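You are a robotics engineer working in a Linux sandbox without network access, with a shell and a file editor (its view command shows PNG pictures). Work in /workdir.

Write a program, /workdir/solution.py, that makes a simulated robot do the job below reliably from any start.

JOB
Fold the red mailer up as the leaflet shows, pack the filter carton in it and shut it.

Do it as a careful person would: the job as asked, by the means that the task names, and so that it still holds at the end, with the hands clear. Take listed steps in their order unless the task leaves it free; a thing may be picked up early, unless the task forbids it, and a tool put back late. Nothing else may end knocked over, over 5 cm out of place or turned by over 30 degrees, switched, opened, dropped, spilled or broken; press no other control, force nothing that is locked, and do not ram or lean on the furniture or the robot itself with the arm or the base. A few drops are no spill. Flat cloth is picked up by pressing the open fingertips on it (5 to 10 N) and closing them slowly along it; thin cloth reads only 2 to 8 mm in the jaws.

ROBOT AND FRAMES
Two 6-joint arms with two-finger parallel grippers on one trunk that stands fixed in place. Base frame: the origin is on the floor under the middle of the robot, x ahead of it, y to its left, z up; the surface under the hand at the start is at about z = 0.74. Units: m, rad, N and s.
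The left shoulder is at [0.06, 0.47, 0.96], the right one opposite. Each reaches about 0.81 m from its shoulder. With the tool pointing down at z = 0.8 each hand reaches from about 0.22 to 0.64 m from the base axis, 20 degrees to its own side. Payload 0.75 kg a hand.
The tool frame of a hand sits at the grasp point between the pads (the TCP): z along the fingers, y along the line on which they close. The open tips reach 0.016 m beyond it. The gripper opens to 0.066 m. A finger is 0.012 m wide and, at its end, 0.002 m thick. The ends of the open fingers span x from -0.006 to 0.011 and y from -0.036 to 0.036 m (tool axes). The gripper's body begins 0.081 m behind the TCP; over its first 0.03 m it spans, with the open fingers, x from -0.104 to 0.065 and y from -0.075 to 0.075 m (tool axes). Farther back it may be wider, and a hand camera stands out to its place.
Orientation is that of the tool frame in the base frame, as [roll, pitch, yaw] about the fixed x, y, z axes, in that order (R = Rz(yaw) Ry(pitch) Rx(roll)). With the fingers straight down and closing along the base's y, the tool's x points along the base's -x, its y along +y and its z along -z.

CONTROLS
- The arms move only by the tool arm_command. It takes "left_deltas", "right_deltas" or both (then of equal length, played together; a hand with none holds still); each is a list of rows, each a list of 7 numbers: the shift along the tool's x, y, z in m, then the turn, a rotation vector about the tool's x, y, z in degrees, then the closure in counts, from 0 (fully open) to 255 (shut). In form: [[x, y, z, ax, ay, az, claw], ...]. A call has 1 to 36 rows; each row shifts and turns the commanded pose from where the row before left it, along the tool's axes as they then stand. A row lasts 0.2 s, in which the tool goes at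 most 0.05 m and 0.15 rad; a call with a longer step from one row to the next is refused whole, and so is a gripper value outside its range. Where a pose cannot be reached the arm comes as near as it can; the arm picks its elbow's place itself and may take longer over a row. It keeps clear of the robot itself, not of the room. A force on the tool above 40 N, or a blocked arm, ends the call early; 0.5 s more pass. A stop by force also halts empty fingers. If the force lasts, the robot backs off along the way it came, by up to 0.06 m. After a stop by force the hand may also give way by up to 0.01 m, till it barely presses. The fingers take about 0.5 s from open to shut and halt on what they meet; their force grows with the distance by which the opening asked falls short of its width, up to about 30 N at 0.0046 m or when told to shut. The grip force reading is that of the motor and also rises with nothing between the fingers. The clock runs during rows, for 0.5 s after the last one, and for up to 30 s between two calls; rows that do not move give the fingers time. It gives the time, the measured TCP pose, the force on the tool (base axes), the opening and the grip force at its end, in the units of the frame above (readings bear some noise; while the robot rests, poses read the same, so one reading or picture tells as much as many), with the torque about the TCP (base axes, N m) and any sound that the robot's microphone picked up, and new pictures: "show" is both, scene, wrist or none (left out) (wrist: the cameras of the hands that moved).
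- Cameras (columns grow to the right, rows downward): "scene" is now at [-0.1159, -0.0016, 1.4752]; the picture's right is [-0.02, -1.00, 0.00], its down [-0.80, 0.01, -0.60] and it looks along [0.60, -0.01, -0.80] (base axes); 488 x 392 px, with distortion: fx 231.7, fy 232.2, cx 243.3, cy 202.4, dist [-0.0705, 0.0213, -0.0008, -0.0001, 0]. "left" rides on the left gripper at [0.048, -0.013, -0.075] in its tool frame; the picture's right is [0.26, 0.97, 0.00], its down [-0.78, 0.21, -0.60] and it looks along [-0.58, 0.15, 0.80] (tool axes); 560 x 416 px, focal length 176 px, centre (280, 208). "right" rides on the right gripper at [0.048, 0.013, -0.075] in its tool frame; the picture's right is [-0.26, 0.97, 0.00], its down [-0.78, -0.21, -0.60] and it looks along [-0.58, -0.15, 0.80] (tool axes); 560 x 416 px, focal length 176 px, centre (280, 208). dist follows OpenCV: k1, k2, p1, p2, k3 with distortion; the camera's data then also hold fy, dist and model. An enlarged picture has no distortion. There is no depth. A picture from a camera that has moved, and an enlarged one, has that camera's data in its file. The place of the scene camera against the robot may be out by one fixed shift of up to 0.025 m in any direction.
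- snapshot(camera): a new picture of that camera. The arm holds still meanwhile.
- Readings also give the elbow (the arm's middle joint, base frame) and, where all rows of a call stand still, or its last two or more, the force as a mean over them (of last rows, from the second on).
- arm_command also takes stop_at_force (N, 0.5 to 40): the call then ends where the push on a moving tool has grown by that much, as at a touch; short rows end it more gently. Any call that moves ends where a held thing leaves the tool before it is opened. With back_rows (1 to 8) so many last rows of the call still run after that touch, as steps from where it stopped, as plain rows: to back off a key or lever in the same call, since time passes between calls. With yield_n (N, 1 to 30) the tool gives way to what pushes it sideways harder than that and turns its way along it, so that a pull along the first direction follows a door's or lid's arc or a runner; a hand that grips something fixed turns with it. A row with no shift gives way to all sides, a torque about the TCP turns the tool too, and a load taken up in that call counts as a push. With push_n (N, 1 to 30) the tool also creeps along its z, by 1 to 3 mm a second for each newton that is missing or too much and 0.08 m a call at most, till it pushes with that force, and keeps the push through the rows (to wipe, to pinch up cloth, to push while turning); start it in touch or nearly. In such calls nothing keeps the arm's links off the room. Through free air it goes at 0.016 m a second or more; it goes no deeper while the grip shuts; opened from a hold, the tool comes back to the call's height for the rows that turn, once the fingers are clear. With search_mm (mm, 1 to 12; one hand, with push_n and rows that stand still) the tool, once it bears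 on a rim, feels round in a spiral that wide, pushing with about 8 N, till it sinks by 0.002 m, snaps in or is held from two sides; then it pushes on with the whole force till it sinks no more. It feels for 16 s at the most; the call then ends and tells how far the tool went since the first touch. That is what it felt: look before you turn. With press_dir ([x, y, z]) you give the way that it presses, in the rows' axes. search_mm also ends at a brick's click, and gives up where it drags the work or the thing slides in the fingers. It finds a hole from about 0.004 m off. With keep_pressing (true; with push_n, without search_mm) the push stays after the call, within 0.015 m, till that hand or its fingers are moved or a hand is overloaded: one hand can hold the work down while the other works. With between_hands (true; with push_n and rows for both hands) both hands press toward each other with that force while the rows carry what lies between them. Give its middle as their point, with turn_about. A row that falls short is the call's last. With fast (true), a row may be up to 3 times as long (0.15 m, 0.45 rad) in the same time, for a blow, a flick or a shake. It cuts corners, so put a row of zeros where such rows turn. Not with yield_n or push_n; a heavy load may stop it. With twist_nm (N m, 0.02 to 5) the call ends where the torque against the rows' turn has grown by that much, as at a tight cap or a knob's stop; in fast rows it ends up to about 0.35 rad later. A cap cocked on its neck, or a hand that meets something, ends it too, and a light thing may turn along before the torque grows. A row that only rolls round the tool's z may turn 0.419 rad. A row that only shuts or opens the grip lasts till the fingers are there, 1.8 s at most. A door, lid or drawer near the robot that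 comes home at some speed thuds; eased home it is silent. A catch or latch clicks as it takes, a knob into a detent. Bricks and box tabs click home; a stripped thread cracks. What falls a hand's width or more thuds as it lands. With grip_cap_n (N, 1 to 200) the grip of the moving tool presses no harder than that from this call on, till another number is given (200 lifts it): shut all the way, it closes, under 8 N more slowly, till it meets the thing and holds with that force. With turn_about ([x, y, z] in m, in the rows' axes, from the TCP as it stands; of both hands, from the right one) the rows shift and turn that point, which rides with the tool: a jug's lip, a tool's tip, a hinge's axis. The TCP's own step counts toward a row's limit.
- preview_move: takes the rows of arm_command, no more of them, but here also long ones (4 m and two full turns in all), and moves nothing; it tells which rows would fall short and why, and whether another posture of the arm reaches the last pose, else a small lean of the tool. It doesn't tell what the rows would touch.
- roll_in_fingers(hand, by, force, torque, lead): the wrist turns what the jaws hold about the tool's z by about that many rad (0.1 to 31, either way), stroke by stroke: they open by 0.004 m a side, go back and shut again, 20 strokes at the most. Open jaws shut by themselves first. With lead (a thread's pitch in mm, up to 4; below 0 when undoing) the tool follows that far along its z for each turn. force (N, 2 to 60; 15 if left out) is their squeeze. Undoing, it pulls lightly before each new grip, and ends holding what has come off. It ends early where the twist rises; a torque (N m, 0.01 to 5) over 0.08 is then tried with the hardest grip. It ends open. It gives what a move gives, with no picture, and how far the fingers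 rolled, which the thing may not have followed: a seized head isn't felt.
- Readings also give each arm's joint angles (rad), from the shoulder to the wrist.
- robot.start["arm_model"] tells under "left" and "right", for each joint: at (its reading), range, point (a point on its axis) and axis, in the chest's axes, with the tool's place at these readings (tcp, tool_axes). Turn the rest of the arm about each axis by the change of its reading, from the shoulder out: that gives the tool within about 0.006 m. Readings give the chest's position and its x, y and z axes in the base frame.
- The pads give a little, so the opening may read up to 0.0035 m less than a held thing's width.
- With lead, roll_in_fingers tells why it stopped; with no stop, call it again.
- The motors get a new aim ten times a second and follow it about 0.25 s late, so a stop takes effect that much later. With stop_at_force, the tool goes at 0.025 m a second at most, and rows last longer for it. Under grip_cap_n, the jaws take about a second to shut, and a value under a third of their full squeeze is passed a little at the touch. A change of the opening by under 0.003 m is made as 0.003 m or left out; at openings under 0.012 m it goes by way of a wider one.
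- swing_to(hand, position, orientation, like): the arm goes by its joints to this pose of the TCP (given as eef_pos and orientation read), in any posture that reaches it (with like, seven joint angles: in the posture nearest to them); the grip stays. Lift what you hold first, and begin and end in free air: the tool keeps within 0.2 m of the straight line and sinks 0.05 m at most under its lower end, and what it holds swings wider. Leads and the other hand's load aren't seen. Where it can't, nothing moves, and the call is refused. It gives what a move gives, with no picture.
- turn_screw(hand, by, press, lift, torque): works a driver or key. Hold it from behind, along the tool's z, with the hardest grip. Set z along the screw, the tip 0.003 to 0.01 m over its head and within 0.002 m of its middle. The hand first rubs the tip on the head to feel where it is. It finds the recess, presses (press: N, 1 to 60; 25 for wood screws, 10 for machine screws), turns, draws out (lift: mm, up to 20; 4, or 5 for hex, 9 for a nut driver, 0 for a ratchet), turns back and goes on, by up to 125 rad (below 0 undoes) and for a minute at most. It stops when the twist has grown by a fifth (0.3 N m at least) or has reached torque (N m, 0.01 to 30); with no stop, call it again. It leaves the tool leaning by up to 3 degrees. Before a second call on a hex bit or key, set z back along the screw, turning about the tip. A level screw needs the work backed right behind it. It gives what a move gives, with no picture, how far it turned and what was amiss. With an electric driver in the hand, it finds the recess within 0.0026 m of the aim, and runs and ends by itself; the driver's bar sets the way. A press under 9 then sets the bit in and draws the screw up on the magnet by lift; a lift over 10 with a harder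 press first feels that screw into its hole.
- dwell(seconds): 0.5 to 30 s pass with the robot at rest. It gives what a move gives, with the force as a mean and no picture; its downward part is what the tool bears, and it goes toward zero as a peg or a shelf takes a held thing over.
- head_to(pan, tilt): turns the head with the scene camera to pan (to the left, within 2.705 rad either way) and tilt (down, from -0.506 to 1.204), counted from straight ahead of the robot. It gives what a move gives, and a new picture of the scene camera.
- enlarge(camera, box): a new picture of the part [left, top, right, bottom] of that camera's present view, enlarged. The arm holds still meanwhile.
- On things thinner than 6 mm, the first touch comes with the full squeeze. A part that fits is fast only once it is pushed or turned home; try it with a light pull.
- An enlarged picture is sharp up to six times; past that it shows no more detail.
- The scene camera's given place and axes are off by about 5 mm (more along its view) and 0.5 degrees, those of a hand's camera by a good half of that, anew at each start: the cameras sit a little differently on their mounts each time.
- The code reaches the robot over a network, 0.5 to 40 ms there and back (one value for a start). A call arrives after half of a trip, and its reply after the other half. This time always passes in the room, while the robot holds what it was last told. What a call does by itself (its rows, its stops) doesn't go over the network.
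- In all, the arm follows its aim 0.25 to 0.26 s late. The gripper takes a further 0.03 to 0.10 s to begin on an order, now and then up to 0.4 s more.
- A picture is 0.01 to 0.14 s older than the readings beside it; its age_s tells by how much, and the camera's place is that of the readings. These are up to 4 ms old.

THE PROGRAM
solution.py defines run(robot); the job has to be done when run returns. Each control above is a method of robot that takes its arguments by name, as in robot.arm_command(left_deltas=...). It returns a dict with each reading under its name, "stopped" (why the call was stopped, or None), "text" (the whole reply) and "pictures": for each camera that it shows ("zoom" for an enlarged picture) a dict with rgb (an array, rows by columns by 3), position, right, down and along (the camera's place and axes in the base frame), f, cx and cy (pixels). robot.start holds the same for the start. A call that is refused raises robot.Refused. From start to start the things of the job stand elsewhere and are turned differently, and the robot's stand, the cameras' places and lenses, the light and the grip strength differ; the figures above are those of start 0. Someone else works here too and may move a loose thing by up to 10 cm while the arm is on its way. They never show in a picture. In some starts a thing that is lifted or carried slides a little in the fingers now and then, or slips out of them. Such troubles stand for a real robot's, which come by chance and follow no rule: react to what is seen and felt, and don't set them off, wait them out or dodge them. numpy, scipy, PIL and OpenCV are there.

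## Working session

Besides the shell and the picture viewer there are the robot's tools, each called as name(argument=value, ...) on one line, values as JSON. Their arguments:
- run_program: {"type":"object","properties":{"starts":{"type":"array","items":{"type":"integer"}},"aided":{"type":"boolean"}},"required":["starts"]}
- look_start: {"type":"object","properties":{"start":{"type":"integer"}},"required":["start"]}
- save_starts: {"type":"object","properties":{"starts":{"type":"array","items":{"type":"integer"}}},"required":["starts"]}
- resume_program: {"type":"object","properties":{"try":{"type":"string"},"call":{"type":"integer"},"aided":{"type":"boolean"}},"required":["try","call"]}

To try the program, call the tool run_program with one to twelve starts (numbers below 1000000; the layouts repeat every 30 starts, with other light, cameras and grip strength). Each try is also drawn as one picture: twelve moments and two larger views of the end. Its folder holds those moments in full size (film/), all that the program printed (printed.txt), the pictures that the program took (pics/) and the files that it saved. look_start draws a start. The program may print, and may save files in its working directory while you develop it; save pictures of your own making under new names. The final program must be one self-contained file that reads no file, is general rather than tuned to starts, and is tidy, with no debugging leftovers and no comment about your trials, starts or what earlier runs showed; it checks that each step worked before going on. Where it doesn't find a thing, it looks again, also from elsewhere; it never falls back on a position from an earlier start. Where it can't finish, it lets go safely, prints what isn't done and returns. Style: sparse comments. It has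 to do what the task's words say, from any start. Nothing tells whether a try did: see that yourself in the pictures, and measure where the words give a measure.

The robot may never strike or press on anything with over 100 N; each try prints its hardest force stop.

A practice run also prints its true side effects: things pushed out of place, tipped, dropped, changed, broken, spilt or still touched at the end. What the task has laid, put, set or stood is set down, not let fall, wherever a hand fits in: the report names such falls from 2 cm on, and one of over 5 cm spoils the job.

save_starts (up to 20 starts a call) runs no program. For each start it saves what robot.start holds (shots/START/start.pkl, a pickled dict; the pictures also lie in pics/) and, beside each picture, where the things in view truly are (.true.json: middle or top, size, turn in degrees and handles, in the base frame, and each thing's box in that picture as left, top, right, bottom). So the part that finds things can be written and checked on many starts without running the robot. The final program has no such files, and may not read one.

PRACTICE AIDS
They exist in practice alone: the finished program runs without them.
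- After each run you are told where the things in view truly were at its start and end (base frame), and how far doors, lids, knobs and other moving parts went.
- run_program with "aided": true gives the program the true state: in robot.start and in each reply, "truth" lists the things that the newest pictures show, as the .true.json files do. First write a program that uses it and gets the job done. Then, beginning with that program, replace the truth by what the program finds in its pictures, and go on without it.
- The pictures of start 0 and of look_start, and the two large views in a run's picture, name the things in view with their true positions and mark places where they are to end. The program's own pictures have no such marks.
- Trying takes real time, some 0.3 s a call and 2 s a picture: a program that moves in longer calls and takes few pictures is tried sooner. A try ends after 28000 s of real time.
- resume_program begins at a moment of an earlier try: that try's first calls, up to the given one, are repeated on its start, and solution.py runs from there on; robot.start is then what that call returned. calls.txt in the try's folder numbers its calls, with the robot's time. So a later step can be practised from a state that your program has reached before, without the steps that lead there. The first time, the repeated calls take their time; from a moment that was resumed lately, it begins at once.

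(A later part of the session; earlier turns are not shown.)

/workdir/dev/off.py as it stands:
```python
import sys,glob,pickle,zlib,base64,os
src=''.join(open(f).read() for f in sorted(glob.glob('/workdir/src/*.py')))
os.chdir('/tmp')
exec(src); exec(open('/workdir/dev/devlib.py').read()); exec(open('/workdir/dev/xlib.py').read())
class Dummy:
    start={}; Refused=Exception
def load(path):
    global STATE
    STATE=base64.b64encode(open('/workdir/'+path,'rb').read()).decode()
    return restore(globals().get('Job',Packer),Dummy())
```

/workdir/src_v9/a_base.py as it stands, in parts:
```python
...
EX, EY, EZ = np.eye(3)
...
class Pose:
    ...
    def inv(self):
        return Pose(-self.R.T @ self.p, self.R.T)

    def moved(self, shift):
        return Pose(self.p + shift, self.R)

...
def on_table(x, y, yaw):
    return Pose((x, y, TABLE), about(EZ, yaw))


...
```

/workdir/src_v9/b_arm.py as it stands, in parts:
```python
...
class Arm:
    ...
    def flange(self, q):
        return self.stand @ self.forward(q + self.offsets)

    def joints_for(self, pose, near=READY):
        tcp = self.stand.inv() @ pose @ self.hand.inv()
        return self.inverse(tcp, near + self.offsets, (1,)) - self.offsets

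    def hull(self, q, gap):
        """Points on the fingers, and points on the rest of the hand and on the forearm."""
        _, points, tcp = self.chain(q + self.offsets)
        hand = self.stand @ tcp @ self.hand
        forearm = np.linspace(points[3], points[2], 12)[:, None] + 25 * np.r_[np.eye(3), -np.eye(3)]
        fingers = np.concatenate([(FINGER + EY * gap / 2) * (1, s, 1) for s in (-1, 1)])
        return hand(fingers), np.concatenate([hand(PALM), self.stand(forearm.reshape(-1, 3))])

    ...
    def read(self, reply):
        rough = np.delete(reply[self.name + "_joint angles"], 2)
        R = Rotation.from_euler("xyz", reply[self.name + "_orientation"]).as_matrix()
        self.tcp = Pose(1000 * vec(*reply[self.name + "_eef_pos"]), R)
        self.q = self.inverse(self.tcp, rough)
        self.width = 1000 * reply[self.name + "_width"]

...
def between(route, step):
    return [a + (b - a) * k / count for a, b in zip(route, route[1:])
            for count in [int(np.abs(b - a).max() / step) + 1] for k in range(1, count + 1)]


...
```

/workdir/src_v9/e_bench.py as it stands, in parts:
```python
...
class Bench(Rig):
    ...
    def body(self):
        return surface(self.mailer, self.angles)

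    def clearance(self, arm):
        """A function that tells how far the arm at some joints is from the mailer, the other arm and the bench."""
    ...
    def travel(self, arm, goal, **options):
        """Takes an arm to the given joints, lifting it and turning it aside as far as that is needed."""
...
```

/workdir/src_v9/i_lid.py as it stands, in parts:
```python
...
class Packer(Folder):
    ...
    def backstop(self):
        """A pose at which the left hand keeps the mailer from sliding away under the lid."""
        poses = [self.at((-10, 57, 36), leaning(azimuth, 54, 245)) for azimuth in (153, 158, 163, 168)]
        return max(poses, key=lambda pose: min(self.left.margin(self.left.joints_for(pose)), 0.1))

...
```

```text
truly, at the start (base frame, m): red mailer middle [0.345, 0.012, 0.741], turned -97.0 degrees; filter carton middle [0.407, -0.276, 0.754], turned -113.0 degrees; red mailer inside top [0.349, 0.012, 0.743], turned -97.0 degrees; red mailer left outer wall middle [0.359, 0.127, 0.741], turned to -0.0 degrees (shut 90.0, open 0.0); red mailer left wall top middle [0.362, 0.156, 0.741], turned to -0.0 degrees (shut 90.0, open 0.0); red mailer left front ear middle [0.282, 0.128, 0.741], turned to -0.0 degrees (shut 90.0, open 0.0); red mailer right inner wall middle [0.325, -0.16, 0.741], turned to -0.0 degrees (shut 90.0, open 0.0); red mailer left back ear middle [0.434, 0.11, 0.741], turned to 0.0 degrees (shut 90.0, open 0.0); red mailer left inner wall middle [0.365, 0.185, 0.741], turned to -0.0 degrees (shut 90.0, open 0.0); red mailer right wall top middle [0.329, -0.132, 0.741], turned to -0.0 degrees (shut 90.0, open 0.0); red mailer front wall middle [0.268, 0.021, 0.741], turned to 0.0 degrees (shut 90.0, open 0.0); red mailer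 right back ear middle [0.409, -0.103, 0.741], turned to 0.0 degrees (shut 90.0, open 0.0); red mailer right outer wall middle [0.332, -0.102, 0.741], turned to -0.0 degrees (shut 90.0, open 0.0); red mailer back wall middle [0.423, 0.003, 0.741], turned to -0.0 degrees (shut 90.0, open 0.0); red mailer right lid wing middle [0.488, -0.101, 0.741], turned to 0.0 degrees (shut 90.0, open 0.0); red mailer left lid wing middle [0.511, 0.09, 0.741], turned to 0.0 degrees (shut 90.0, open 0.0)
truly, at the end (base frame, m): red mailer middle [0.388, 0.004, 0.741], turned -92.0 degrees; filter carton middle [0.397, 0.005, 0.757], turned 178.0 degrees; red mailer inside top [0.392, 0.004, 0.743], turned -92.0 degrees; hair towel middle [0.426, 0.426, 0.763], its own corners [[0.406, 0.417, 0.745], [0.532, 0.329, 0.748], [0.517, 0.51, 0.745], [0.315, 0.562, 0.745]], 33% lying open; red mailer left wall top middle [0.391, 0.089, 0.795], turned to 82.9 degrees (shut 90.0, open 0.0); red mailer right wall top middle [0.385, -0.081, 0.795], turned to 82.0 degrees (shut 90.0, open 0.0); red mailer left outer wall middle [0.391, 0.092, 0.768], turned to 89.5 degrees (shut 90.0, open 0.0); red mailer right front ear middle [0.356, -0.08, 0.767], turned to 89.4 degrees (shut 90.0, open 0.0); red mailer left inner wall middle [0.39, 0.085, 0.77], turned to 96.2 degrees (shut 90.0, open 0.0); red mailer left lid wing middle [0.391, 0.081, 0.773], turned to 88.9 degrees (shut 90.0, open 0.0); red mailer right outer wall middle [0.385, -0.085, 0.768], turned to 89.5 degrees (shut 90.0, open 0.0); red mailer right inner wall middle [0.386, -0.078, 0.77], turned to 97.1 degrees (shut 90.0, open 0.0); red mailer right lid wing middle [0.386, -0.074, 0.773], turned to 88.8 degrees (shut 90.0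, open 0.0); red mailer left back ear middle [0.419, 0.088, 0.766], turned to 89.4 degrees (shut 90.0, open 0.0); red mailer right back ear middle [0.414, -0.082, 0.766], turned to 89.4 degrees (shut 90.0, open 0.0); red mailer lid middle [0.388, 0.004, 0.792], turned to 91.5 degrees (shut 90.0, open 0.0)
truly, parts that move: red mailer left outer wall turns from 90 (shut) to 0 (open) degrees: -0 at the start, -0.1 to 90.3 on the way, 89.5 at the end; red mailer left wall top turns from 90 (shut) to 0 (open) degrees: -0 at the start, -0 to 93.1 on the way, 82.9 at the end; red mailer left front ear turns from 90 (shut) to 0 (open) degrees: -0 at the start, -13.8 to 143.5 on the way, 89.4 at the end; red mailer right inner wall turns from 90 (shut) to 0 (open) degrees: -0 at the start, -0 to 109.6 on the way, 97.1 at the end; red mailer left back ear turns from 90 (shut) to 0 (open) degrees: 0 at the start, -15 to 146.7 on the way, 89.4 at the end; red mailer left inner wall turns from 90 (shut) to 0 (open) degrees: -0 at the start, -0 to 108.1 on the way, 96.2 at the end; red mailer right wall top turns from 90 (shut) to 0 (open) degrees: -0 at the start, -0 to 98.1 on the way, 82 at the end; red mailer front wall turns from 90 (shut) to 0 (open) degrees: 0 at the start, 0 to 141.3 on the way, 89.3 at the end
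The mailer is folded, packed and shut.

start 150: the program ran to its end; ended at 1059 s after 439 calls; force stops 0; side effects: none; picture: runs/085_start150/film.png
truly, at the start (base frame, m): red mailer middle [0.32, -0.027, 0.741], turned -107.0 degrees; filter carton middle [0.502, -0.26, 0.754], turned -161.0 degrees; red mailer inside top [0.323, -0.028, 0.743], turned -107.0 degrees; red mailer left outer wall middle [0.353, 0.083, 0.741], turned to -0.0 degrees (shut 90.0, open 0.0); red mailer left wall top middle [0.362, 0.112, 0.741], turned to -0.0 degrees (shut 90.0, open 0.0); red mailer left inner wall middle [0.37, 0.139, 0.741], turned to -0.0 degrees (shut 90.0, open 0.0); red mailer left front ear middle [0.278, 0.098, 0.741], turned to -0.0 degrees (shut 90.0, open 0.0); red mailer left back ear middle [0.424, 0.053, 0.741], turned to 0.0 degrees (shut 90.0, open 0.0); red mailer front wall middle [0.245, -0.004, 0.741], turned to 0.0 degrees (shut 90.0, open 0.0); red mailer right back ear middle [0.361, -0.152, 0.741], turned to 0.0 degrees (shut 90.0, open 0.0); red mailer right inner wall middle [0.269, -0.193, 0.741], turned to -0.0 degrees (shut 90.0, open 0.0); red mailer back wall middle [0.394, -0.05, 0.741], turned to -0.0 degrees (shut 90.0, open 0.0); red mailer right wall top middle [0.277, -0.165, 0.741], turned to -0.0 degrees (shut 90.0, open 0.0); red mailer right outer wall middle [0.286, -0.137, 0.741], turned to -0.0 degrees (shut 90.0, open 0.0); red mailer right lid wing middle [0.44, -0.164, 0.741], turned to 0.0 degrees (shut 90.0, open 0.0); red mailer left lid wing middle [0.496, 0.02, 0.741], turned to 0.0 degrees (shut 90.0, open 0.0)
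truly, at the end (base frame, m): red mailer middle [0.396, 0.002, 0.741], turned -91.0 degrees; filter carton middle [0.401, 0.003, 0.757], turned 179.0 degrees; red mailer inside top [0.4, 0.002, 0.743], turned -91.0 degrees; red mailer left wall top middle [0.398, 0.087, 0.795], turned to 82.5 degrees (shut 90.0, open 0.0); hair towel middle [0.376, 0.476, 0.763], its own corners [[0.356, 0.467, 0.745], [0.482, 0.379, 0.748], [0.467, 0.56, 0.745], [0.265, 0.612, 0.745]], 33% lying open; red mailer left front ear middle [0.368, 0.087, 0.767], turned to 89.4 degrees (shut 90.0, open 0.0); red mailer right wall top middle [0.395, -0.083, 0.795], turned to 81.3 degrees (shut 90.0, open 0.0); red mailer left outer wall middle [0.398, 0.09, 0.768], turned to 89.5 degrees (shut 90.0, open 0.0); red mailer left inner wall middle [0.398, 0.083, 0.77], turned to 96.7 degrees (shut 90.0, open 0.0); red mailer left lid wing middle [0.398, 0.079, 0.773], turned to 90.4 degrees (shut 90.0, open 0.0); red mailer right front ear middle [0.365, -0.083, 0.767], turned to 89.4 degrees (shut 90.0, open 0.0); red mailer right outer wall middle [0.395, -0.087, 0.768], turned to 89.5 degrees (shut 90.0, open 0.0); red mailer left back ear middle [0.426, 0.086, 0.766], turned to 89.4 degrees (shut 90.0, open 0.0); red mailer right inner wall middle [0.395, -0.08, 0.77], turned to 97.8 degrees (shut 90.0, open 0.0); red mailer right lid wing middle [0.396, -0.076, 0.773], turned to 88.8 degrees (shut 90.0, open 0.0); red mailer right back ear middle [0.423, -0.084, 0.766], turned to 89.5 degrees (shut 90.0, open 0.0)
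truly, parts that move: red mailer left outer wall turns from 90 (shut) to 0 (open) degrees: -0 at the start, -0 to 90.2 on the way, 89.5 at the end; red mailer left wall top turns from 90 (shut) to 0 (open) degrees: -0 at the start, -0.1 to 94.7 on the way, 82.5 at the end; red mailer left inner wall turns from 90 (shut) to 0 (open) degrees: -0 at the start, -0 to 103.5 on the way, 96.7 at the end; red mailer left front ear turns from 90 (shut) to 0 (open) degrees: -0 at the start, -13.3 to 148 on the way, 89.4 at the end; red mailer left back ear turns from 90 (shut) to 0 (open) degrees: 0 at the start, -17.8 to 147.5 on the way, 89.4 at the end; red mailer front wall turns from 90 (shut) to 0 (open) degrees: 0 at the start, 0 to 141.1 on the way, 89.3 at the end; red mailer right back ear turns from 90 (shut) to 0 (open) degrees: 0 at the start, -17.8 to 141.6 on the way, 89.5 at the end; red mailer right inner wall turns from 90 (shut) to 0 (open) degrees: -0 at the start, -0 to 108.4 on the way, 97.8 at the end
The mailer is folded, packed and shut.

start 151: the program ran to its end; ended at 991 s after 409 calls; force stops 0; side effects: none; picture: runs/085_start151/film.png
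truly, at the start (base frame, m): red mailer middle [0.376, 0.095, 0.741], turned 138.0 degrees; filter carton middle [0.298, -0.257, 0.754], turned 150.0 degrees; red mailer inside top [0.373, 0.092, 0.743], turned 138.0 degrees; red mailer right outer wall middle [0.291, 0.173, 0.741], turned to -0.0 degrees (shut 90.0, open 0.0); red mailer right wall top middle [0.269, 0.193, 0.741], turned to -0.0 degrees (shut 90.0, open 0.0); red mailer right front ear middle [0.348, 0.224, 0.741], turned to -0.0 degrees (shut 90.0, open 0.0); red mailer front wall middle [0.428, 0.152, 0.741], turned to 0.0 degrees (shut 90.0, open 0.0); red mailer right back ear middle [0.245, 0.111, 0.741], turned to 0.0 degrees (shut 90.0, open 0.0); red mailer back wall middle [0.323, 0.037, 0.741], turned to -0.0 degrees (shut 90.0, open 0.0); red mailer right inner wall middle [0.247, 0.212, 0.741], turned to 0.0 degrees (shut 90.0, open 0.0); red mailer right lid wing middle [0.2, 0.046, 0.741], turned to 0.0 degrees (shut 90.0, open 0.0); red mailer lid middle [0.271, -0.019, 0.741], turned to -0.0 degrees (shut 90.0, open 0.0); red mailer left outer wall middle [0.461, 0.017, 0.741], turned to -0.0 degrees (shut 90.0, open 0.0); red mailer left front ear middle [0.507, 0.079, 0.741], turned to -0.0 degrees (shut 90.0, open 0.0); red mailer left lid wing middle [0.342, -0.084, 0.741], turned to 0.0 degrees (shut 90.0, open 0.0); red mailer left back ear middle [0.403, -0.034, 0.741], turned to 0.0 degrees (shut 90.0, open 0.0)
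truly, at the end (base frame, m): red mailer middle [0.376, 0.03, 0.741], turned -93.0 degrees; filter carton middle [0.384, 0.03, 0.757], turned 176.0 degrees; red mailer inside top [0.38, 0.029, 0.743], turned -93.0 degrees; red mailer left wall top middle [0.38, 0.115, 0.795], turned to 82.9 degrees (shut 90.0, open 0.0); red mailer left front ear middle [0.351, 0.116, 0.767], turned to 89.4 degrees (shut 90.0, open 0.0); red mailer right wall top middle [0.372, -0.056, 0.795], turned to 84.2 degrees (shut 90.0, open 0.0); red mailer left outer wall middle [0.38, 0.118, 0.768], turned to 89.5 degrees (shut 90.0, open 0.0); red mailer left inner wall middle [0.38, 0.111, 0.77], turned to 96.2 degrees (shut 90.0, open 0.0); red mailer left lid wing middle [0.38, 0.107, 0.773], turned to 88.8 degrees (shut 90.0, open 0.0); hair towel middle [0.376, 0.526, 0.763], its own corners [[0.356, 0.517, 0.745], [0.482, 0.429, 0.748], [0.467, 0.61, 0.745], [0.265, 0.662, 0.745]], 33% lying open; red mailer right front ear middle [0.342, -0.054, 0.767], turned to 89.4 degrees (shut 90.0, open 0.0); red mailer right outer wall middle [0.371, -0.059, 0.768], turned to 89.5 degrees (shut 90.0, open 0.0); red mailer left back ear middle [0.409, 0.113, 0.766], turned to 89.4 degrees (shut 90.0, open 0.0); red mailer right inner wall middle [0.372, -0.052, 0.769], turned to 95.0 degrees (shut 90.0, open 0.0); red mailer right lid wing middle [0.373, -0.047, 0.773], turned to 90.0 degrees (shut 90.0, open 0.0); red mailer front wall middle [0.324, 0.032, 0.768], turned to 89.3 degrees (shut 90.0, open 0.0)
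truly, parts that move: red mailer right outer wall turns from 90 (shut) to 0 (open) degrees: -0 at the start, -0.1 to 90.1 on the way, 89.5 at the end; red mailer right wall top turns from 90 (shut) to 0 (open) degrees: -0 at the start, -0 to 98.3 on the way, 84.2 at the end; red mailer right front ear turns from 90 (shut) to 0 (open) degrees: -0 at the start, -9.9 to 140.7 on the way, 89.4 at the end; red mailer front wall turns from 90 (shut) to 0 (open) degrees: 0 at the start, 0 to 139.4 on the way, 89.3 at the end; red mailer right back ear turns from 90 (shut) to 0 (open) degrees: 0 at the start, -18.2 to 141.3 on the way, 89.4 at the end; red mailer back wall turns from 90 (shut) to 0 (open) degrees: -0 at the start, -0.1 to 144.3 on the way, 91.2 at the end; red mailer right inner wall turns from 90 (shut) to 0 (open) degrees: 0 at the start, 0 to 103 on the way, 95 at the end; red mailer right lid wing turns from 90 (shut) to 0 (open) degrees: 0 at the start, -2.6 to 151 on the way, 90 at the end
The mailer is folded, packed and shut.

start 152: the program ran to its end; ended at 1090 s after 460 calls; force stops 0; side effects: none; picture: runs/085_start152/film.png
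truly, at the start (base frame, m): red mailer middle [0.416, -0.071, 0.741], turned -38.0 degrees; filter carton middle [0.428, -0.268, 0.754], turned 60.0 degrees; red mailer inside top [0.419, -0.068, 0.743], turned -38.0 degrees; red mailer left outer wall middle [0.325, -0.001, 0.741], turned to -0.0 degrees (shut 90.0, open 0.0); red mailer left wall top middle [0.302, 0.018, 0.741], turned to -0.0 degrees (shut 90.0, open 0.0); red mailer left back ear middle [0.378, 0.055, 0.741], turned to 0.0 degrees (shut 90.0, open 0.0); red mailer left inner wall middle [0.279, 0.035, 0.741], turned to -0.0 degrees (shut 90.0, open 0.0); red mailer left front ear middle [0.285, -0.066, 0.741], turned to -0.0 degrees (shut 90.0, open 0.0); red mailer back wall middle [0.464, -0.009, 0.741], turned to -0.0 degrees (shut 90.0, open 0.0); red mailer left lid wing middle [0.435, 0.11, 0.741], turned to 0.0 degrees (shut 90.0, open 0.0); red mailer front wall middle [0.369, -0.133, 0.741], turned to 0.0 degrees (shut 90.0, open 0.0); red mailer right front ear middle [0.454, -0.197, 0.741], turned to -0.0 degrees (shut 90.0, open 0.0); red mailer lid middle [0.511, 0.051, 0.741], turned to -0.0 degrees (shut 90.0, open 0.0); red mailer right inner wall middle [0.554, -0.177, 0.741], turned to -0.0 degrees (shut 90.0, open 0.0); red mailer right wall top middle [0.531, -0.16, 0.741], turned to -0.0 degrees (shut 90.0, open 0.0); red mailer right outer wall middle [0.507, -0.141, 0.741], turned to -0.0 degrees (shut 90.0, open 0.0)
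truly, at the end (base frame, m): red mailer middle [0.397, 0.012, 0.741], turned -92.0 degrees; filter carton middle [0.406, 0.013, 0.757], turned -1.0 degrees; red mailer inside top [0.401, 0.012, 0.743], turned -92.0 degrees; red mailer left wall top middle [0.4, 0.097, 0.795], turned to 82.3 degrees (shut 90.0, open 0.0); red mailer left front ear middle [0.371, 0.098, 0.767], turned to 89.4 degrees (shut 90.0, open 0.0); hair towel middle [0.426, 0.476, 0.763], its own corners [[0.406, 0.467, 0.745], [0.532, 0.379, 0.748], [0.517, 0.56, 0.745], [0.315, 0.612, 0.745]], 33% lying open; red mailer left outer wall middle [0.4, 0.1, 0.768], turned to 89.5 degrees (shut 90.0, open 0.0); red mailer right wall top middle [0.395, -0.073, 0.795], turned to 81.7 degrees (shut 90.0, open 0.0); red mailer left inner wall middle [0.4, 0.093, 0.77], turned to 96.9 degrees (shut 90.0, open 0.0); red mailer left lid wing middle [0.4, 0.089, 0.773], turned to 89.8 degrees (shut 90.0, open 0.0); red mailer right front ear middle [0.365, -0.072, 0.767], turned to 89.4 degrees (shut 90.0, open 0.0); red mailer right outer wall middle [0.395, -0.077, 0.768], turned to 89.5 degrees (shut 90.0, open 0.0); red mailer left back ear middle [0.429, 0.096, 0.766], turned to 89.4 degrees (shut 90.0, open 0.0); red mailer right inner wall middle [0.395, -0.07, 0.77], turned to 97.4 degrees (shut 90.0, open 0.0); red mailer right lid wing middle [0.396, -0.065, 0.773], turned to 90.4 degrees (shut 90.0, open 0.0); red mailer right back ear middle [0.424, -0.074, 0.766], turned to 89.4 degrees (shut 90.0, open 0.0)
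truly, parts that move: red mailer left outer wall turns from 90 (shut) to 0 (open) degrees: -0 at the start, -0 to 90.4 on the way, 89.5 at the end; red mailer left wall top turns from 90 (shut) to 0 (open) degrees: -0 at the start, -0.1 to 95.5 on the way, 82.3 at the end; red mailer left back ear turns from 90 (shut) to 0 (open) degrees: 0 at the start, -18.4 to 147.4 on the way, 89.4 at the end; red mailer left inner wall turns from 90 (shut) to 0 (open) degrees: -0 at the start, -0 to 108.6 on the way, 96.9 at the end; red mailer left front ear turns from 90 (shut) to 0 (open) degrees: -0 at the start, -13 to 146 on the way, 89.4 at the end; red mailer back wall turns from 90 (shut) to 0 (open) degrees: -0 at the start, -0.1 to 144.3 on the way, 91.2 at the end; red mailer left lid wing turns from 90 (shut) to 0 (open) degrees: 0 at the start, 0 to 150.6 on the way, 89.8 at the end; red mailer front wall turns from 90 (shut) to 0 (open) degrees: 0 at the start, 0 to 140.9 on the way, 89.3 at the end
The mailer is folded, packed and shut.

start 153: the program ran to its end; ended at 988 s after 392 calls; force stops 0; side effects: none; picture: runs/085_start153/film.png
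truly, at the start (base frame, m): red mailer middle [0.337, 0.02, 0.741], turned -112.0 degrees; filter carton middle [0.383, -0.232, 0.754], turned -70.0 degrees; red mailer inside top [0.341, 0.019, 0.743], turned -112.0 degrees; red mailer right back ear middle [0.368, -0.108, 0.741], turned to 0.0 degrees (shut 90.0, open 0.0); red mailer right inner wall middle [0.272, -0.141, 0.741], turned to -0.0 degrees (shut 90.0, open 0.0); red mailer right lid wing middle [0.445, -0.127, 0.741], turned to 0.0 degrees (shut 90.0, open 0.0); red mailer right wall top middle [0.283, -0.114, 0.741], turned to -0.0 degrees (shut 90.0, open 0.0); red mailer left front ear middle [0.307, 0.148, 0.741], turned to -0.0 degrees (shut 90.0, open 0.0); red mailer right outer wall middle [0.294, -0.086, 0.741], turned to -0.0 degrees (shut 90.0, open 0.0); red mailer left outer wall middle [0.381, 0.127, 0.741], turned to -0.0 degrees (shut 90.0, open 0.0); red mailer left wall top middle [0.392, 0.154, 0.741], turned to -0.0 degrees (shut 90.0, open 0.0); red mailer left inner wall middle [0.403, 0.181, 0.741], turned to -0.0 degrees (shut 90.0, open 0.0); red mailer front wall middle [0.265, 0.049, 0.741], turned to 0.0 degrees (shut 90.0, open 0.0); red mailer left back ear middle [0.449, 0.091, 0.741], turned to 0.0 degrees (shut 90.0, open 0.0); red mailer back wall middle [0.41, -0.009, 0.741], turned to -0.0 degrees (shut 90.0, open 0.0); red mailer lid middle [0.481, -0.038, 0.741], turned to -0.0 degrees (shut 90.0, open 0.0)
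truly, at the end (base frame, m): red mailer middle [0.383, -0.004, 0.741], turned -92.0 degrees; filter carton middle [0.392, -0.001, 0.757], turned -2.0 degrees; red mailer inside top [0.387, -0.005, 0.743], turned -92.0 degrees; red mailer left wall top middle [0.385, 0.081, 0.795], turned to 83.0 degrees (shut 90.0, open 0.0); hair towel middle [0.376, 0.476, 0.763], its own corners [[0.356, 0.467, 0.745], [0.482, 0.379, 0.748], [0.467, 0.56, 0.745], [0.265, 0.612, 0.745]], 33% lying open; red mailer left front ear middle [0.356, 0.081, 0.767], turned to 89.4 degrees (shut 90.0, open 0.0); red mailer right wall top middle [0.38, -0.09, 0.795], turned to 82.2 degrees (shut 90.0, open 0.0); red mailer left outer wall middle [0.385, 0.084, 0.768], turned to 89.5 degrees (shut 90.0, open 0.0); red mailer left inner wall middle [0.385, 0.077, 0.77], turned to 96.1 degrees (shut 90.0, open 0.0); red mailer left lid wing middle [0.386, 0.073, 0.773], turned to 89.7 degrees (shut 90.0, open 0.0); red mailer right front ear middle [0.351, -0.089, 0.767], turned to 89.4 degrees (shut 90.0, open 0.0); red mailer right outer wall middle [0.38, -0.093, 0.768], turned to 89.5 degrees (shut 90.0, open 0.0); red mailer left back ear middle [0.414, 0.08, 0.766], turned to 89.4 degrees (shut 90.0, open 0.0); red mailer right inner wall middle [0.381, -0.086, 0.77], turned to 97.0 degrees (shut 90.0, open 0.0); red mailer right lid wing middle [0.381, -0.082, 0.773], turned to 88.8 degrees (shut 90.0, open 0.0); red mailer right back ear middle [0.409, -0.09, 0.766], turned to 89.4 degrees (shut 90.0, open 0.0)
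truly, parts that move: red mailer right back ear turns from 90 (shut) to 0 (open) degrees: 0 at the start, -16.7 to 143.8 on the way, 89.4 at the end; red mailer right inner wall turns from 90 (shut) to 0 (open) degrees: -0 at the start, -0 to 108.3 on the way, 97 at the end; red mailer right lid wing turns from 90 (shut) to 0 (open) degrees: 0 at the start, -0.7 to 146.4 on the way, 88.8 at the end; red mailer right wall top turns from 90 (shut) to 0 (open) degrees: -0 at the start, -0 to 98.3 on the way, 82.2 at the end; red mailer left front ear turns from 90 (shut) to 0 (open) degrees: -0 at the start, -12.8 to 148.2 on the way, 89.4 at the end; red mailer right outer wall turns from 90 (shut) to 0 (open) degrees: -0 at the start, -0.1 to 90.4 on the way, 89.5 at the end; red mailer left outer wall turns from 90 (shut) to 0 (open) degrees: -0 at the start, -0 to 90.4 on the way, 89.5 at the end; red mailer left wall top turns from 90 (shut) to 0 (open) degrees: -0 at the start, -0.1 to 93.8 on the way, 83 at the end
Broke off trying to shut the lid: the mailer was moved
The mailer is folded, packed and shut.

start 154: the program ran to its end; ended at 954 s after 381 calls; force stops 0; side effects: none; picture: runs/085_start154/film.png
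truly, at the start (base frame, m): red mailer middle [0.347, 0.029, 0.741], turned -82.0 degrees; filter carton middle [0.44, -0.258, 0.754], turned 113.0 degrees; red mailer inside top [0.351, 0.029, 0.743], turned -82.0 degrees; red mailer right inner wall middle [0.37, -0.144, 0.741], turned to -0.0 degrees (shut 90.0, open 0.0); red mailer right wall top middle [0.366, -0.115, 0.741], turned to -0.0 degrees (shut 90.0, open 0.0); red mailer right outer wall middle [0.362, -0.085, 0.741], turned to -0.0 degrees (shut 90.0, open 0.0); red mailer right front ear middle [0.285, -0.088, 0.741], turned to -0.0 degrees (shut 90.0, open 0.0); red mailer right back ear middle [0.437, -0.068, 0.741], turned to 0.0 degrees (shut 90.0, open 0.0); red mailer front wall middle [0.27, 0.018, 0.741], turned to 0.0 degrees (shut 90.0, open 0.0); red mailer left front ear middle [0.257, 0.125, 0.741], turned to -0.0 degrees (shut 90.0, open 0.0); red mailer left outer wall middle [0.332, 0.143, 0.741], turned to -0.0 degrees (shut 90.0, open 0.0); red mailer left wall top middle [0.328, 0.172, 0.741], turned to -0.0 degrees (shut 90.0, open 0.0); red mailer right lid wing middle [0.513, -0.046, 0.741], turned to 0.0 degrees (shut 90.0, open 0.0); red mailer back wall middle [0.424, 0.039, 0.741], turned to -0.0 degrees (shut 90.0, open 0.0); red mailer left inner wall middle [0.324, 0.201, 0.741], turned to -0.0 degrees (shut 90.0, open 0.0); red mailer left back ear middle [0.409, 0.145, 0.741], turned to 0.0 degrees (shut 90.0, open 0.0)
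truly, at the end (base frame, m): red mailer middle [0.384, 0.021, 0.741], turned -90.0 degrees; filter carton middle [0.394, 0.023, 0.757], turned -180.0 degrees; red mailer inside top [0.388, 0.021, 0.743], turned -90.0 degrees; red mailer left wall top middle [0.385, 0.107, 0.795], turned to 83.8 degrees (shut 90.0, open 0.0); red mailer left front ear middle [0.355, 0.107, 0.767], turned to 89.4 degrees (shut 90.0, open 0.0); red mailer right wall top middle [0.384, -0.064, 0.795], turned to 82.4 degrees (shut 90.0, open 0.0); red mailer left outer wall middle [0.385, 0.11, 0.768], turned to 89.5 degrees (shut 90.0, open 0.0); red mailer left inner wall middle [0.385, 0.103, 0.77], turned to 95.4 degrees (shut 90.0, open 0.0); red mailer left lid wing middle [0.385, 0.098, 0.773], turned to 89.9 degrees (shut 90.0, open 0.0); red mailer right front ear middle [0.355, -0.064, 0.767], turned to 89.4 degrees (shut 90.0, open 0.0); red mailer right outer wall middle [0.384, -0.067, 0.768], turned to 89.5 degrees (shut 90.0, open 0.0); red mailer left back ear middle [0.413, 0.106, 0.766], turned to 89.4 degrees (shut 90.0, open 0.0); red mailer right inner wall middle [0.384, -0.06, 0.77], turned to 96.8 degrees (shut 90.0, open 0.0); red mailer right lid wing middle [0.385, -0.056, 0.773], turned to 88.8 degrees (shut 90.0, open 0.0); hair towel middle [0.426, 0.526, 0.763], its own corners [[0.406, 0.517, 0.745], [0.532, 0.429, 0.748], [0.517, 0.61, 0.745], [0.315, 0.662, 0.745]], 33% lying open; red mailer right back ear middle [0.413, -0.064, 0.766], turned to 89.4 degrees (shut 90.0, open 0.0)
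truly, parts that move: red mailer right inner wall turns from 90 (shut) to 0 (open) degrees: -0 at the start, -0 to 108.4 on the way, 96.8 at the end; red mailer right wall top turns from 90 (shut) to 0 (open) degrees: -0 at the start, -0 to 98.2 on the way, 82.4 at the end; red mailer right outer wall turns from 90 (shut) to 0 (open) degrees: -0 at the start, -0.1 to 90 on the way, 89.5 at the end; red mailer right front ear turns from 90 (shut) to 0 (open) degrees: -0 at the start, -12.6 to 141.2 on the way, 89.4 at the end; red mailer right back ear turns from 90 (shut) to 0 (open) degrees: 0 at the start, -18.1 to 142.9 on the way, 89.4 at the end; red mailer front wall turns from 90 (shut) to 0 (open) degrees: 0 at the start, 0 to 140.7 on the way, 89.3 at the end; red mailer left front ear turns from 90 (shut) to 0 (open) degrees: -0 at the start, -12.6 to 147.4 on the way, 89.4 at the end; red mailer left outer wall turns from 90 (shut) to 0 (open) degrees: -0 at the start, -0 to 90.4 on the way, 89.5 at the end
The mailer is folded, packed and shut.

start 155: the program ran to its end; ended at 965 s after 394 calls; force stops 0; side effects: none; picture: runs/085_start155/film.png
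truly, at the start (base frame, m): red mailer middle [0.376, -0.019, 0.741], turned -75.0 degrees; filter carton middle [0.416, -0.303, 0.754], turned -129.0 degrees; red mailer inside top [0.38, -0.018, 0.743], turned -75.0 degrees; red mailer left outer wall middle [0.346, 0.092, 0.741], turned to -0.0 degrees (shut 90.0, open 0.0); red mailer left wall top middle [0.338, 0.121, 0.741], turned to -0.0 degrees (shut 90.0, open 0.0); red mailer left front ear middle [0.274, 0.064, 0.741], turned to -0.0 degrees (shut 90.0, open 0.0); red mailer left back ear middle [0.422, 0.105, 0.741], turned to 0.0 degrees (shut 90.0, open 0.0); red mailer left inner wall middle [0.33, 0.149, 0.741], turned to -0.0 degrees (shut 90.0, open 0.0); red mailer front wall middle [0.301, -0.04, 0.741], turned to 0.0 degrees (shut 90.0, open 0.0); red mailer back wall middle [0.452, 0.002, 0.741], turned to -0.0 degrees (shut 90.0, open 0.0); red mailer left lid wing middle [0.5, 0.115, 0.741], turned to 0.0 degrees (shut 90.0, open 0.0); red mailer right inner wall middle [0.422, -0.187, 0.741], turned to -0.0 degrees (shut 90.0, open 0.0); red mailer lid middle [0.525, 0.022, 0.741], turned to -0.0 degrees (shut 90.0, open 0.0); red mailer right wall top middle [0.415, -0.159, 0.741], turned to -0.0 degrees (shut 90.0, open 0.0); red mailer right outer wall middle [0.407, -0.13, 0.741], turned to -0.0 degrees (shut 90.0, open 0.0); red mailer right front ear middle [0.331, -0.143, 0.741], turned to -0.0 degrees (shut 90.0, open 0.0)
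truly, at the end (base frame, m): red mailer middle [0.393, 0.022, 0.741], turned -90.0 degrees; filter carton middle [0.401, 0.028, 0.757], turned 178.0 degrees; red mailer inside top [0.397, 0.022, 0.743], turned -90.0 degrees; red mailer left wall top middle [0.394, 0.107, 0.795], turned to 83.2 degrees (shut 90.0, open 0.0); hair towel middle [0.426, 0.476, 0.763], its own corners [[0.406, 0.467, 0.745], [0.532, 0.379, 0.748], [0.517, 0.56, 0.745], [0.315, 0.612, 0.745]], 33% lying open; red mailer left front ear middle [0.364, 0.107, 0.767], turned to 89.4 degrees (shut 90.0, open 0.0); red mailer right wall top middle [0.393, -0.063, 0.795], turned to 82.1 degrees (shut 90.0, open 0.0); red mailer left outer wall middle [0.394, 0.11, 0.768], turned to 89.5 degrees (shut 90.0, open 0.0); red mailer left inner wall middle [0.394, 0.103, 0.77], turned to 96.0 degrees (shut 90.0, open 0.0); red mailer left lid wing middle [0.394, 0.099, 0.773], turned to 89.2 degrees (shut 90.0, open 0.0); red mailer right front ear middle [0.364, -0.063, 0.767], turned to 89.4 degrees (shut 90.0, open 0.0); red mailer right outer wall middle [0.393, -0.067, 0.768], turned to 89.5 degrees (shut 90.0, open 0.0); red mailer left back ear middle [0.422, 0.107, 0.766], turned to 89.4 degrees (shut 90.0, open 0.0); red mailer right inner wall middle [0.393, -0.06, 0.77], turned to 97.0 degrees (shut 90.0, open 0.0); red mailer right lid wing middle [0.394, -0.056, 0.773], turned to 88.8 degrees (shut 90.0, open 0.0); red mailer right back ear middle [0.422, -0.063, 0.766], turned to 89.4 degrees (shut 90.0, open 0.0)
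truly, parts that move: red mailer left outer wall turns from 90 (shut) to 0 (open) degrees: -0 at the start, -0 to 90.4 on the way, 89.5 at the end; red mailer left wall top turns from 90 (shut) to 0 (open) degrees: -0 at the start, -0 to 92.8 on the way, 83.2 at the end; red mailer left front ear turns from 90 (shut) to 0 (open) degrees: -0 at the start, -13.4 to 144.9 on the way, 89.4 at the end; red mailer left back ear turns from 90 (shut) to 0 (open) degrees: 0 at the start, -14.3 to 146.1 on the way, 89.4 at the end; red mailer left inner wall turns from 90 (shut) to 0 (open) degrees: -0 at the start, -0 to 108.7 on the way, 96 at the end; red mailer front wall turns from 90 (shut) to 0 (open) degrees: 0 at the start, 0 to 141.1 on the way, 89.3 at the end; red mailer back wall turns from 90 (shut) to 0 (open) degrees: -0 at the start, -0.1 to 143 on the way, 91.2 at the end; red mailer left lid wing turns from 90 (shut) to 0 (open) degrees: 0 at the start, 0 to 149.9 on the way, 89.2 at the end
The mailer is folded, packed and shut.
```

```bash
cd /workdir; cat dev/ends.py; python3 dev/ends.py 085 -1; python3 - <<'E'
from PIL import Image, ImageDraw
import glob
fs=sorted(glob.glob('/workdir/runs/085_start153/pics/*_zoom.png'))[-8:]
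m=Image.new('RGB',(488*4,392*2))
for k,f in enumerate(fs):
    i=Image.open(f).convert('RGB'); ImageDraw.Draw(i).text((5,5),f[-12:],fill='yellow'); m.paste(i,((k%4)*488,(k//4)*392))
m.save('/workdir/pics/m.png')
E
tail -48 runs/085_start153/calls.txt | tr '\n' ';'
```

```text
import sys,glob,os
from PIL import Image,ImageDraw
sys.path.insert(0,'/workdir/dev'); from mont import mont
run=sys.argv[1]; idx=int(sys.argv[2]) if len(sys.argv)>2 else -1; ims=[]
for d in sorted(glob.glob(f'/workdir/runs/{run}_start*')):
    f=sorted(glob.glob(d+'/pics/*_zoom.png'))[idx]
    im=Image.open(f).convert('RGB'); w,h=im.size
    im=im.crop((w*.08,h*.1,w*.92,h*.95)).resize((360,292),Image.LANCZOS); ImageDraw.Draw(im).text((4,4),d.split('start')[-1],fill='white'); ims.append(im)
mont(ims,4,out=f'/workdir/pics/ends{idx}.png')
345 869.5 s dwell;346 871.9 s arm_command;347 873.2 s arm_command;348 875.4 s arm_command;349 881.5 s arm_command;350 888.5 s arm_command;351 888.5 s enlarge;352 899.3 s arm_command;353 899.3 s enlarge;354 901.5 s arm_command;355 908.1 s arm_command;356 908.1 s enlarge;357 913.5 s arm_command;358 913.5 s enlarge;359 915.1 s arm_command;360 916.5 s arm_command;361 918.4 s arm_command;362 920.6 s arm_command;363 920.6 s enlarge;364 924.5 s arm_command;365 932.3 s arm_command;366 932.3 s enlarge;367 933.5 s arm_command;368 936.4 s arm_command;369 937.4 s arm_command;370 938.3 s arm_command;371 939.5 s arm_command;372 940.6 s arm_command;373 942.0 s arm_command;374 943.7 s arm_command;375 945.0 s arm_command;376 946.6 s arm_command;377 947.3 s arm_command;378 948.7 s arm_command;379 949.8 s arm_command;380 950.7 s arm_command;381 952.7 s arm_command;382 953.8 s arm_command;383 955.4 s arm_command;384 956.3 s arm_command;385 957.2 s arm_command;386 972.8 s dwell;387 973.5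 s arm_command;388 974.9 s arm_command;389 976.6 s arm_command;390 983.5 s arm_command;391 987.7 s arm_command;392 987.7 s enlarge;
```

View /workdir/pics/ends-1.png

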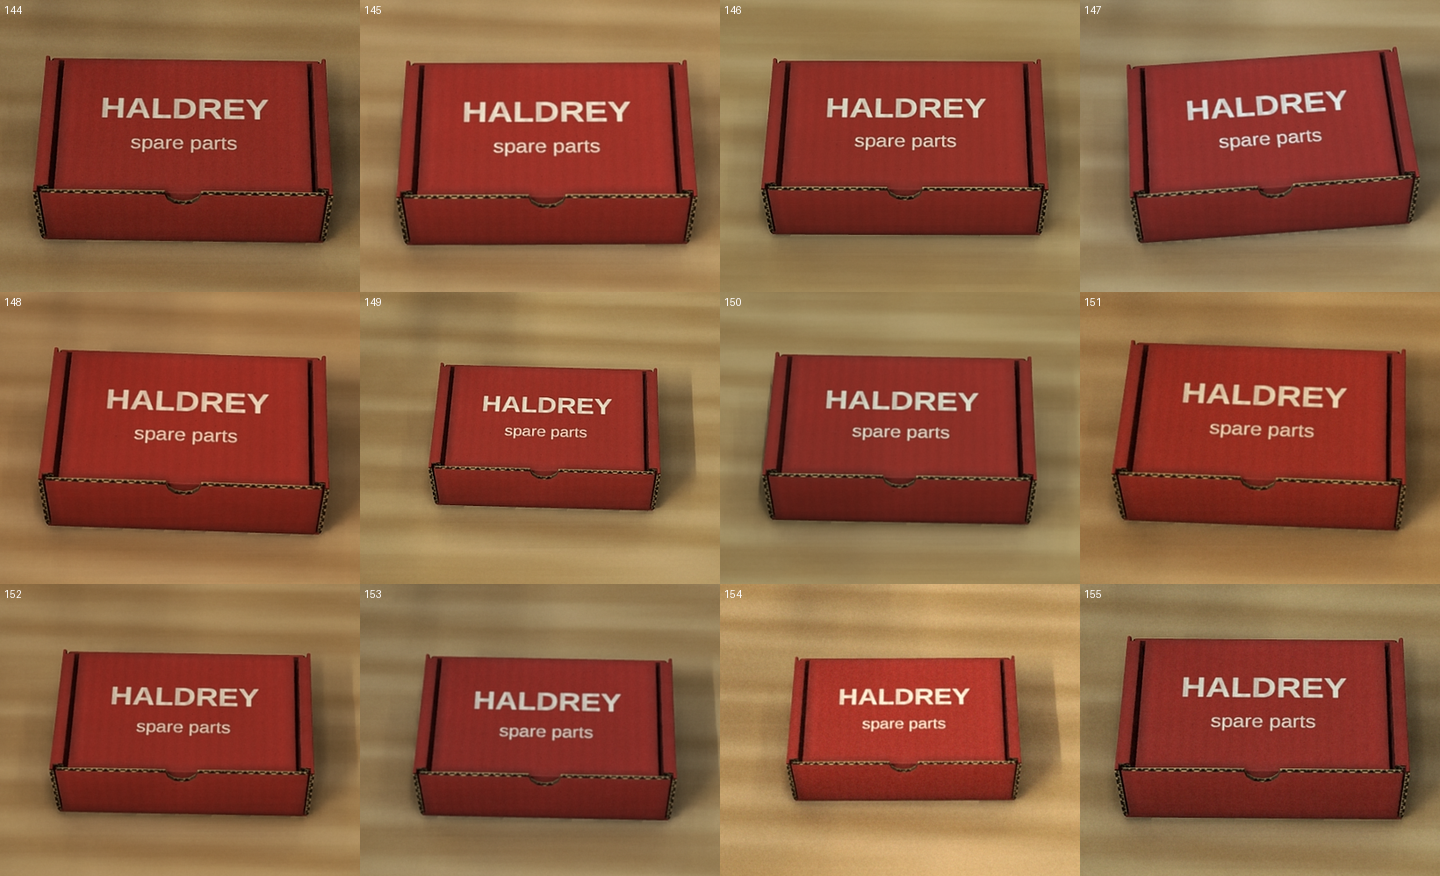

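View /workdir/pics/m.png

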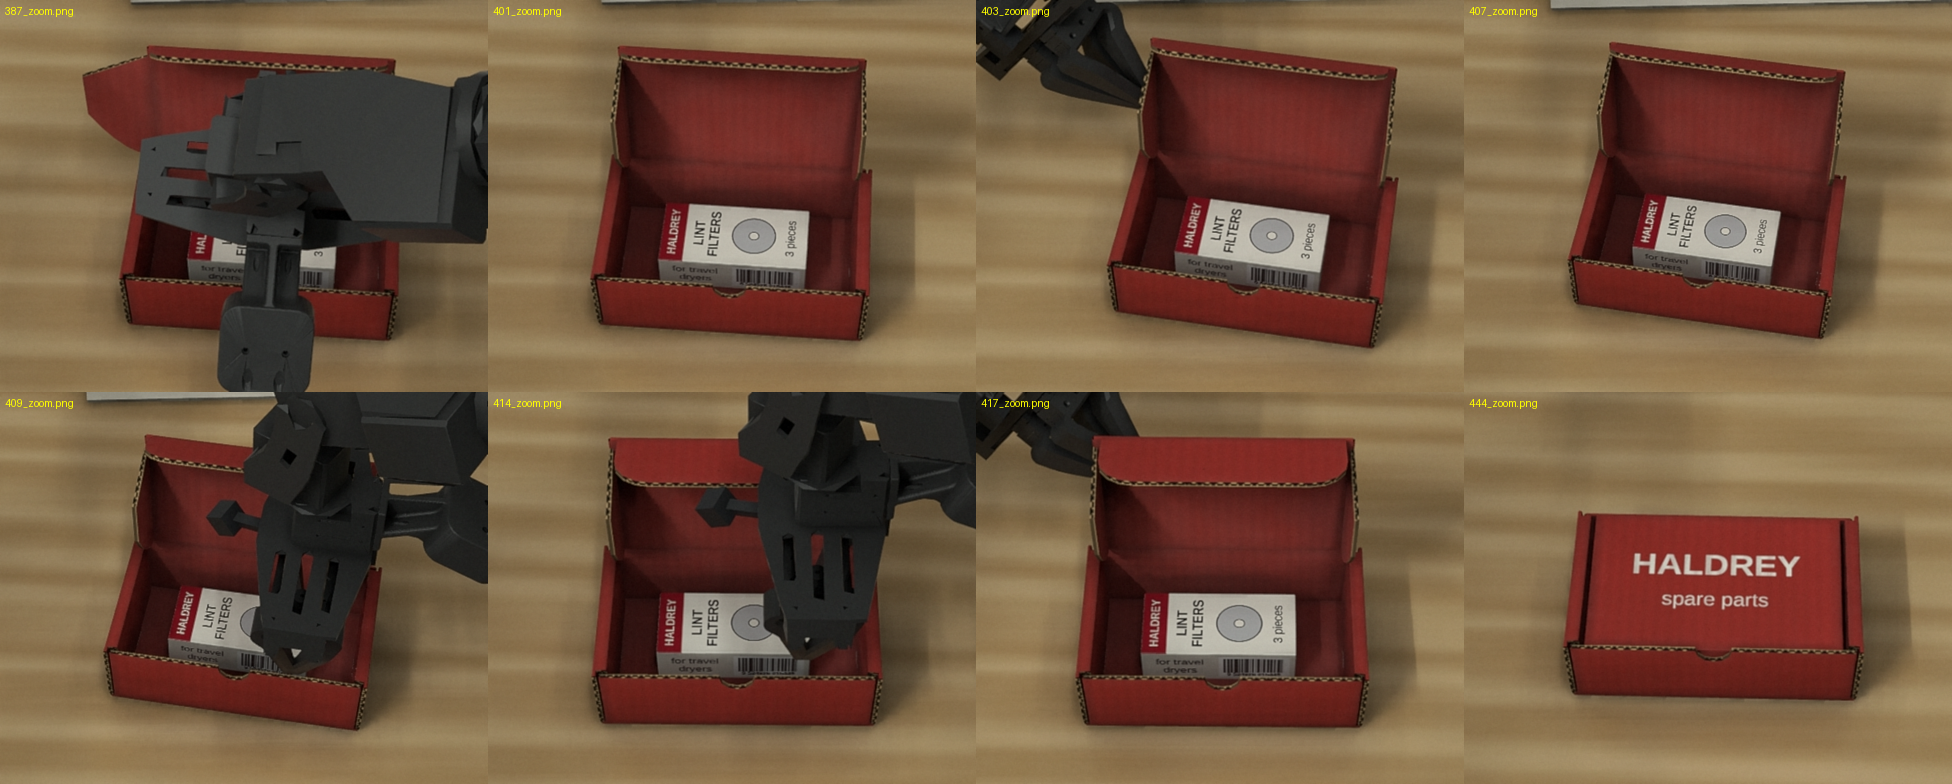

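```bash
cd /workdir && cat > dev/t135.py <<'E'
exec(open('/workdir/dev/off.py').read())
DRY=True
cks=sorted(glob.glob('/workdir/runs/06[5-9]*/ck_8.pkl'))[-3:]+['/workdir/runs/084_start132/ck_8.pkl']
for ck in cks:
  for dx,dy,dyaw in ((0,0,0),(-8,-12,-4),(10,10,6),(-15,0,-8),(15,0,-8),(0,-15,8)):
    b=load(ck[9:]); cls=type(b); b.mailer=on_table(399+dx,13+dy,-90+dyaw); arm=b.left
    routes=[]
    cls.swing=lambda s,arm,route,**o: routes.append(route)
    stop=b.backstop(); goal=arm.joints_for(stop.moved(-stop.R[:,2]*50+EZ*20)); arm.gap=0
    b.travel(arm,goal); m=b.clearance(arm)
    tree=cKDTree(b.body())
    path=between([arm.goal,*routes[0]],0.02)
    d=[tree.query(np.concatenate(arm.hull(q,0)))[0].min() for q in path]
    k=int(np.argmin(d))
    print(ck[-20:-9],(dx,dy,dyaw),'lid %.0f'%b.angles['lid'],'legs',len(routes[0]),'goal measure %.0f'%m(goal),'min measure %.0f'%min(map(m,path)),'min to mailer %.0f at %d/%d'%(d[k],k,len(path)),'end %.0f'%d[-1],'tip',b.mailer.inv()((arm.flange(path[k])@arm.hand).p))
E
python3 dev/t135.py
```

```text
067_start74 (0, 0, 0) lid -1 legs 3 goal measure 15 min measure 15 min to mailer 15 at 126/127 end 15 tip [-46.   75.4  85.4]
067_start74 (-8, -12, -4) lid -1 legs 3 goal measure 8 min measure 8 min to mailer 8 at 123/124 end 8 tip [-47.5  72.2  85.4]
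067_start74 (10, 10, 6) lid -1 legs 3 goal measure 15 min measure 15 min to mailer 15 at 124/125 end 15 tip [-46.   75.4  85.4]
067_start74 (-15, 0, -8) lid -1 legs 3 goal measure 8 min measure 8 min to mailer 8 at 122/123 end 8 tip [-47.5  72.2  85.4]
067_start74 (15, 0, -8) lid -1 legs 1 goal measure 1 min measure 0 min to mailer 0 at 94/100 end 1 tip [-54.7  55.4  93.8]
067_start74 (0, -15, 8) lid -1 legs 3 goal measure 15 min measure 15 min to mailer 15 at 125/126 end 15 tip [-46.   75.4  85.4]
067_start75 (0, 0, 0) lid -1 legs 3 goal measure 15 min measure 15 min to mailer 15 at 127/128 end 15 tip [-46.   75.4  85.4]
067_start75 (-8, -12, -4) lid -1 legs 3 goal measure 15 min measure 15 min to mailer 15 at 128/129 end 15 tip [-46.   75.4  85.4]
067_start75 (10, 10, 6) lid -1 legs 3 goal measure 15 min measure 15 min to mailer 15 at 125/126 end 15 tip [-46.   75.4  85.4]
067_start75 (-15, 0, -8) lid -1 legs 3 goal measure 15 min measure 15 min to mailer 15 at 127/128 end 15 tip [-46.   75.4  85.4]
067_start75 (15, 0, -8) lid -1 legs 1 goal measure 2 min measure 0 min to mailer 0 at 85/106 end 2 tip [-74.2  34.7 118.7]
067_start75 (0, -15, 8) lid -1 legs 3 goal measure 15 min measure 15 min to mailer 15 at 126/127 end 15 tip [-46.   75.4  85.4]
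067_start76 (0, 0, 0) lid -0 legs 3 goal measure 15 min measure 15 min to mailer 15 at 120/121 end 15 tip [-46.   75.4  85.4]
067_start76 (-8, -12, -4) lid -0 legs 3 goal measure 15 min measure 15 min to mailer 15 at 121/122 end 15 tip [-46.   75.4  85.4]
067_start76 (10, 10, 6) lid -0 legs 3 goal measure 15 min measure 15 min to mailer 15 at 118/119 end 15 tip [-46.   75.4  85.4]
067_start76 (-15, 0, -8) lid -0 legs 3 goal measure 15 min measure 15 min to mailer 15 at 120/121 end 15 tip [-46.   75.4  85.4]
067_start76 (15, 0, -8) lid -0 legs 3 goal measure 9 min measure 9 min to mailer 9 at 119/120 end 9 tip [-47.5  72.2  85.4]
067_start76 (0, -15, 8) lid -0 legs 3 goal measure 15 min measure 15 min to mailer 15 at 119/120 end 15 tip [-46.   75.4  85.4]
84_start132 (0, 0, 0) lid -2 legs 3 goal measure 15 min measure 15 min to mailer 15 at 123/124 end 15 tip [-46.   75.4  85.4]
84_start132 (-8, -12, -4) lid -2 legs 3 goal measure 15 min measure 15 min to mailer 15 at 125/126 end 15 tip [-46.   75.4  85.4]
84_start132 (10, 10, 6) lid -2 legs 3 goal measure 15 min measure 15 min to mailer 15 at 121/122 end 15 tip [-46.   75.4  85.4]
84_start132 (-15, 0, -8) lid -2 legs 3 goal measure 15 min measure 15 min to mailer 15 at 124/125 end 15 tip [-46.   75.4  85.4]
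84_start132 (15, 0, -8) lid -2 legs 3 goal measure 8 min measure 8 min to mailer 8 at 122/123 end 8 tip [-47.5  72.2  85.4]
84_start132 (0, -15, 8) lid -2 legs 3 goal measure 15 min measure 15 min to mailer 15 at 122/123 end 15 tip [-46.   75.4  85.4]
```

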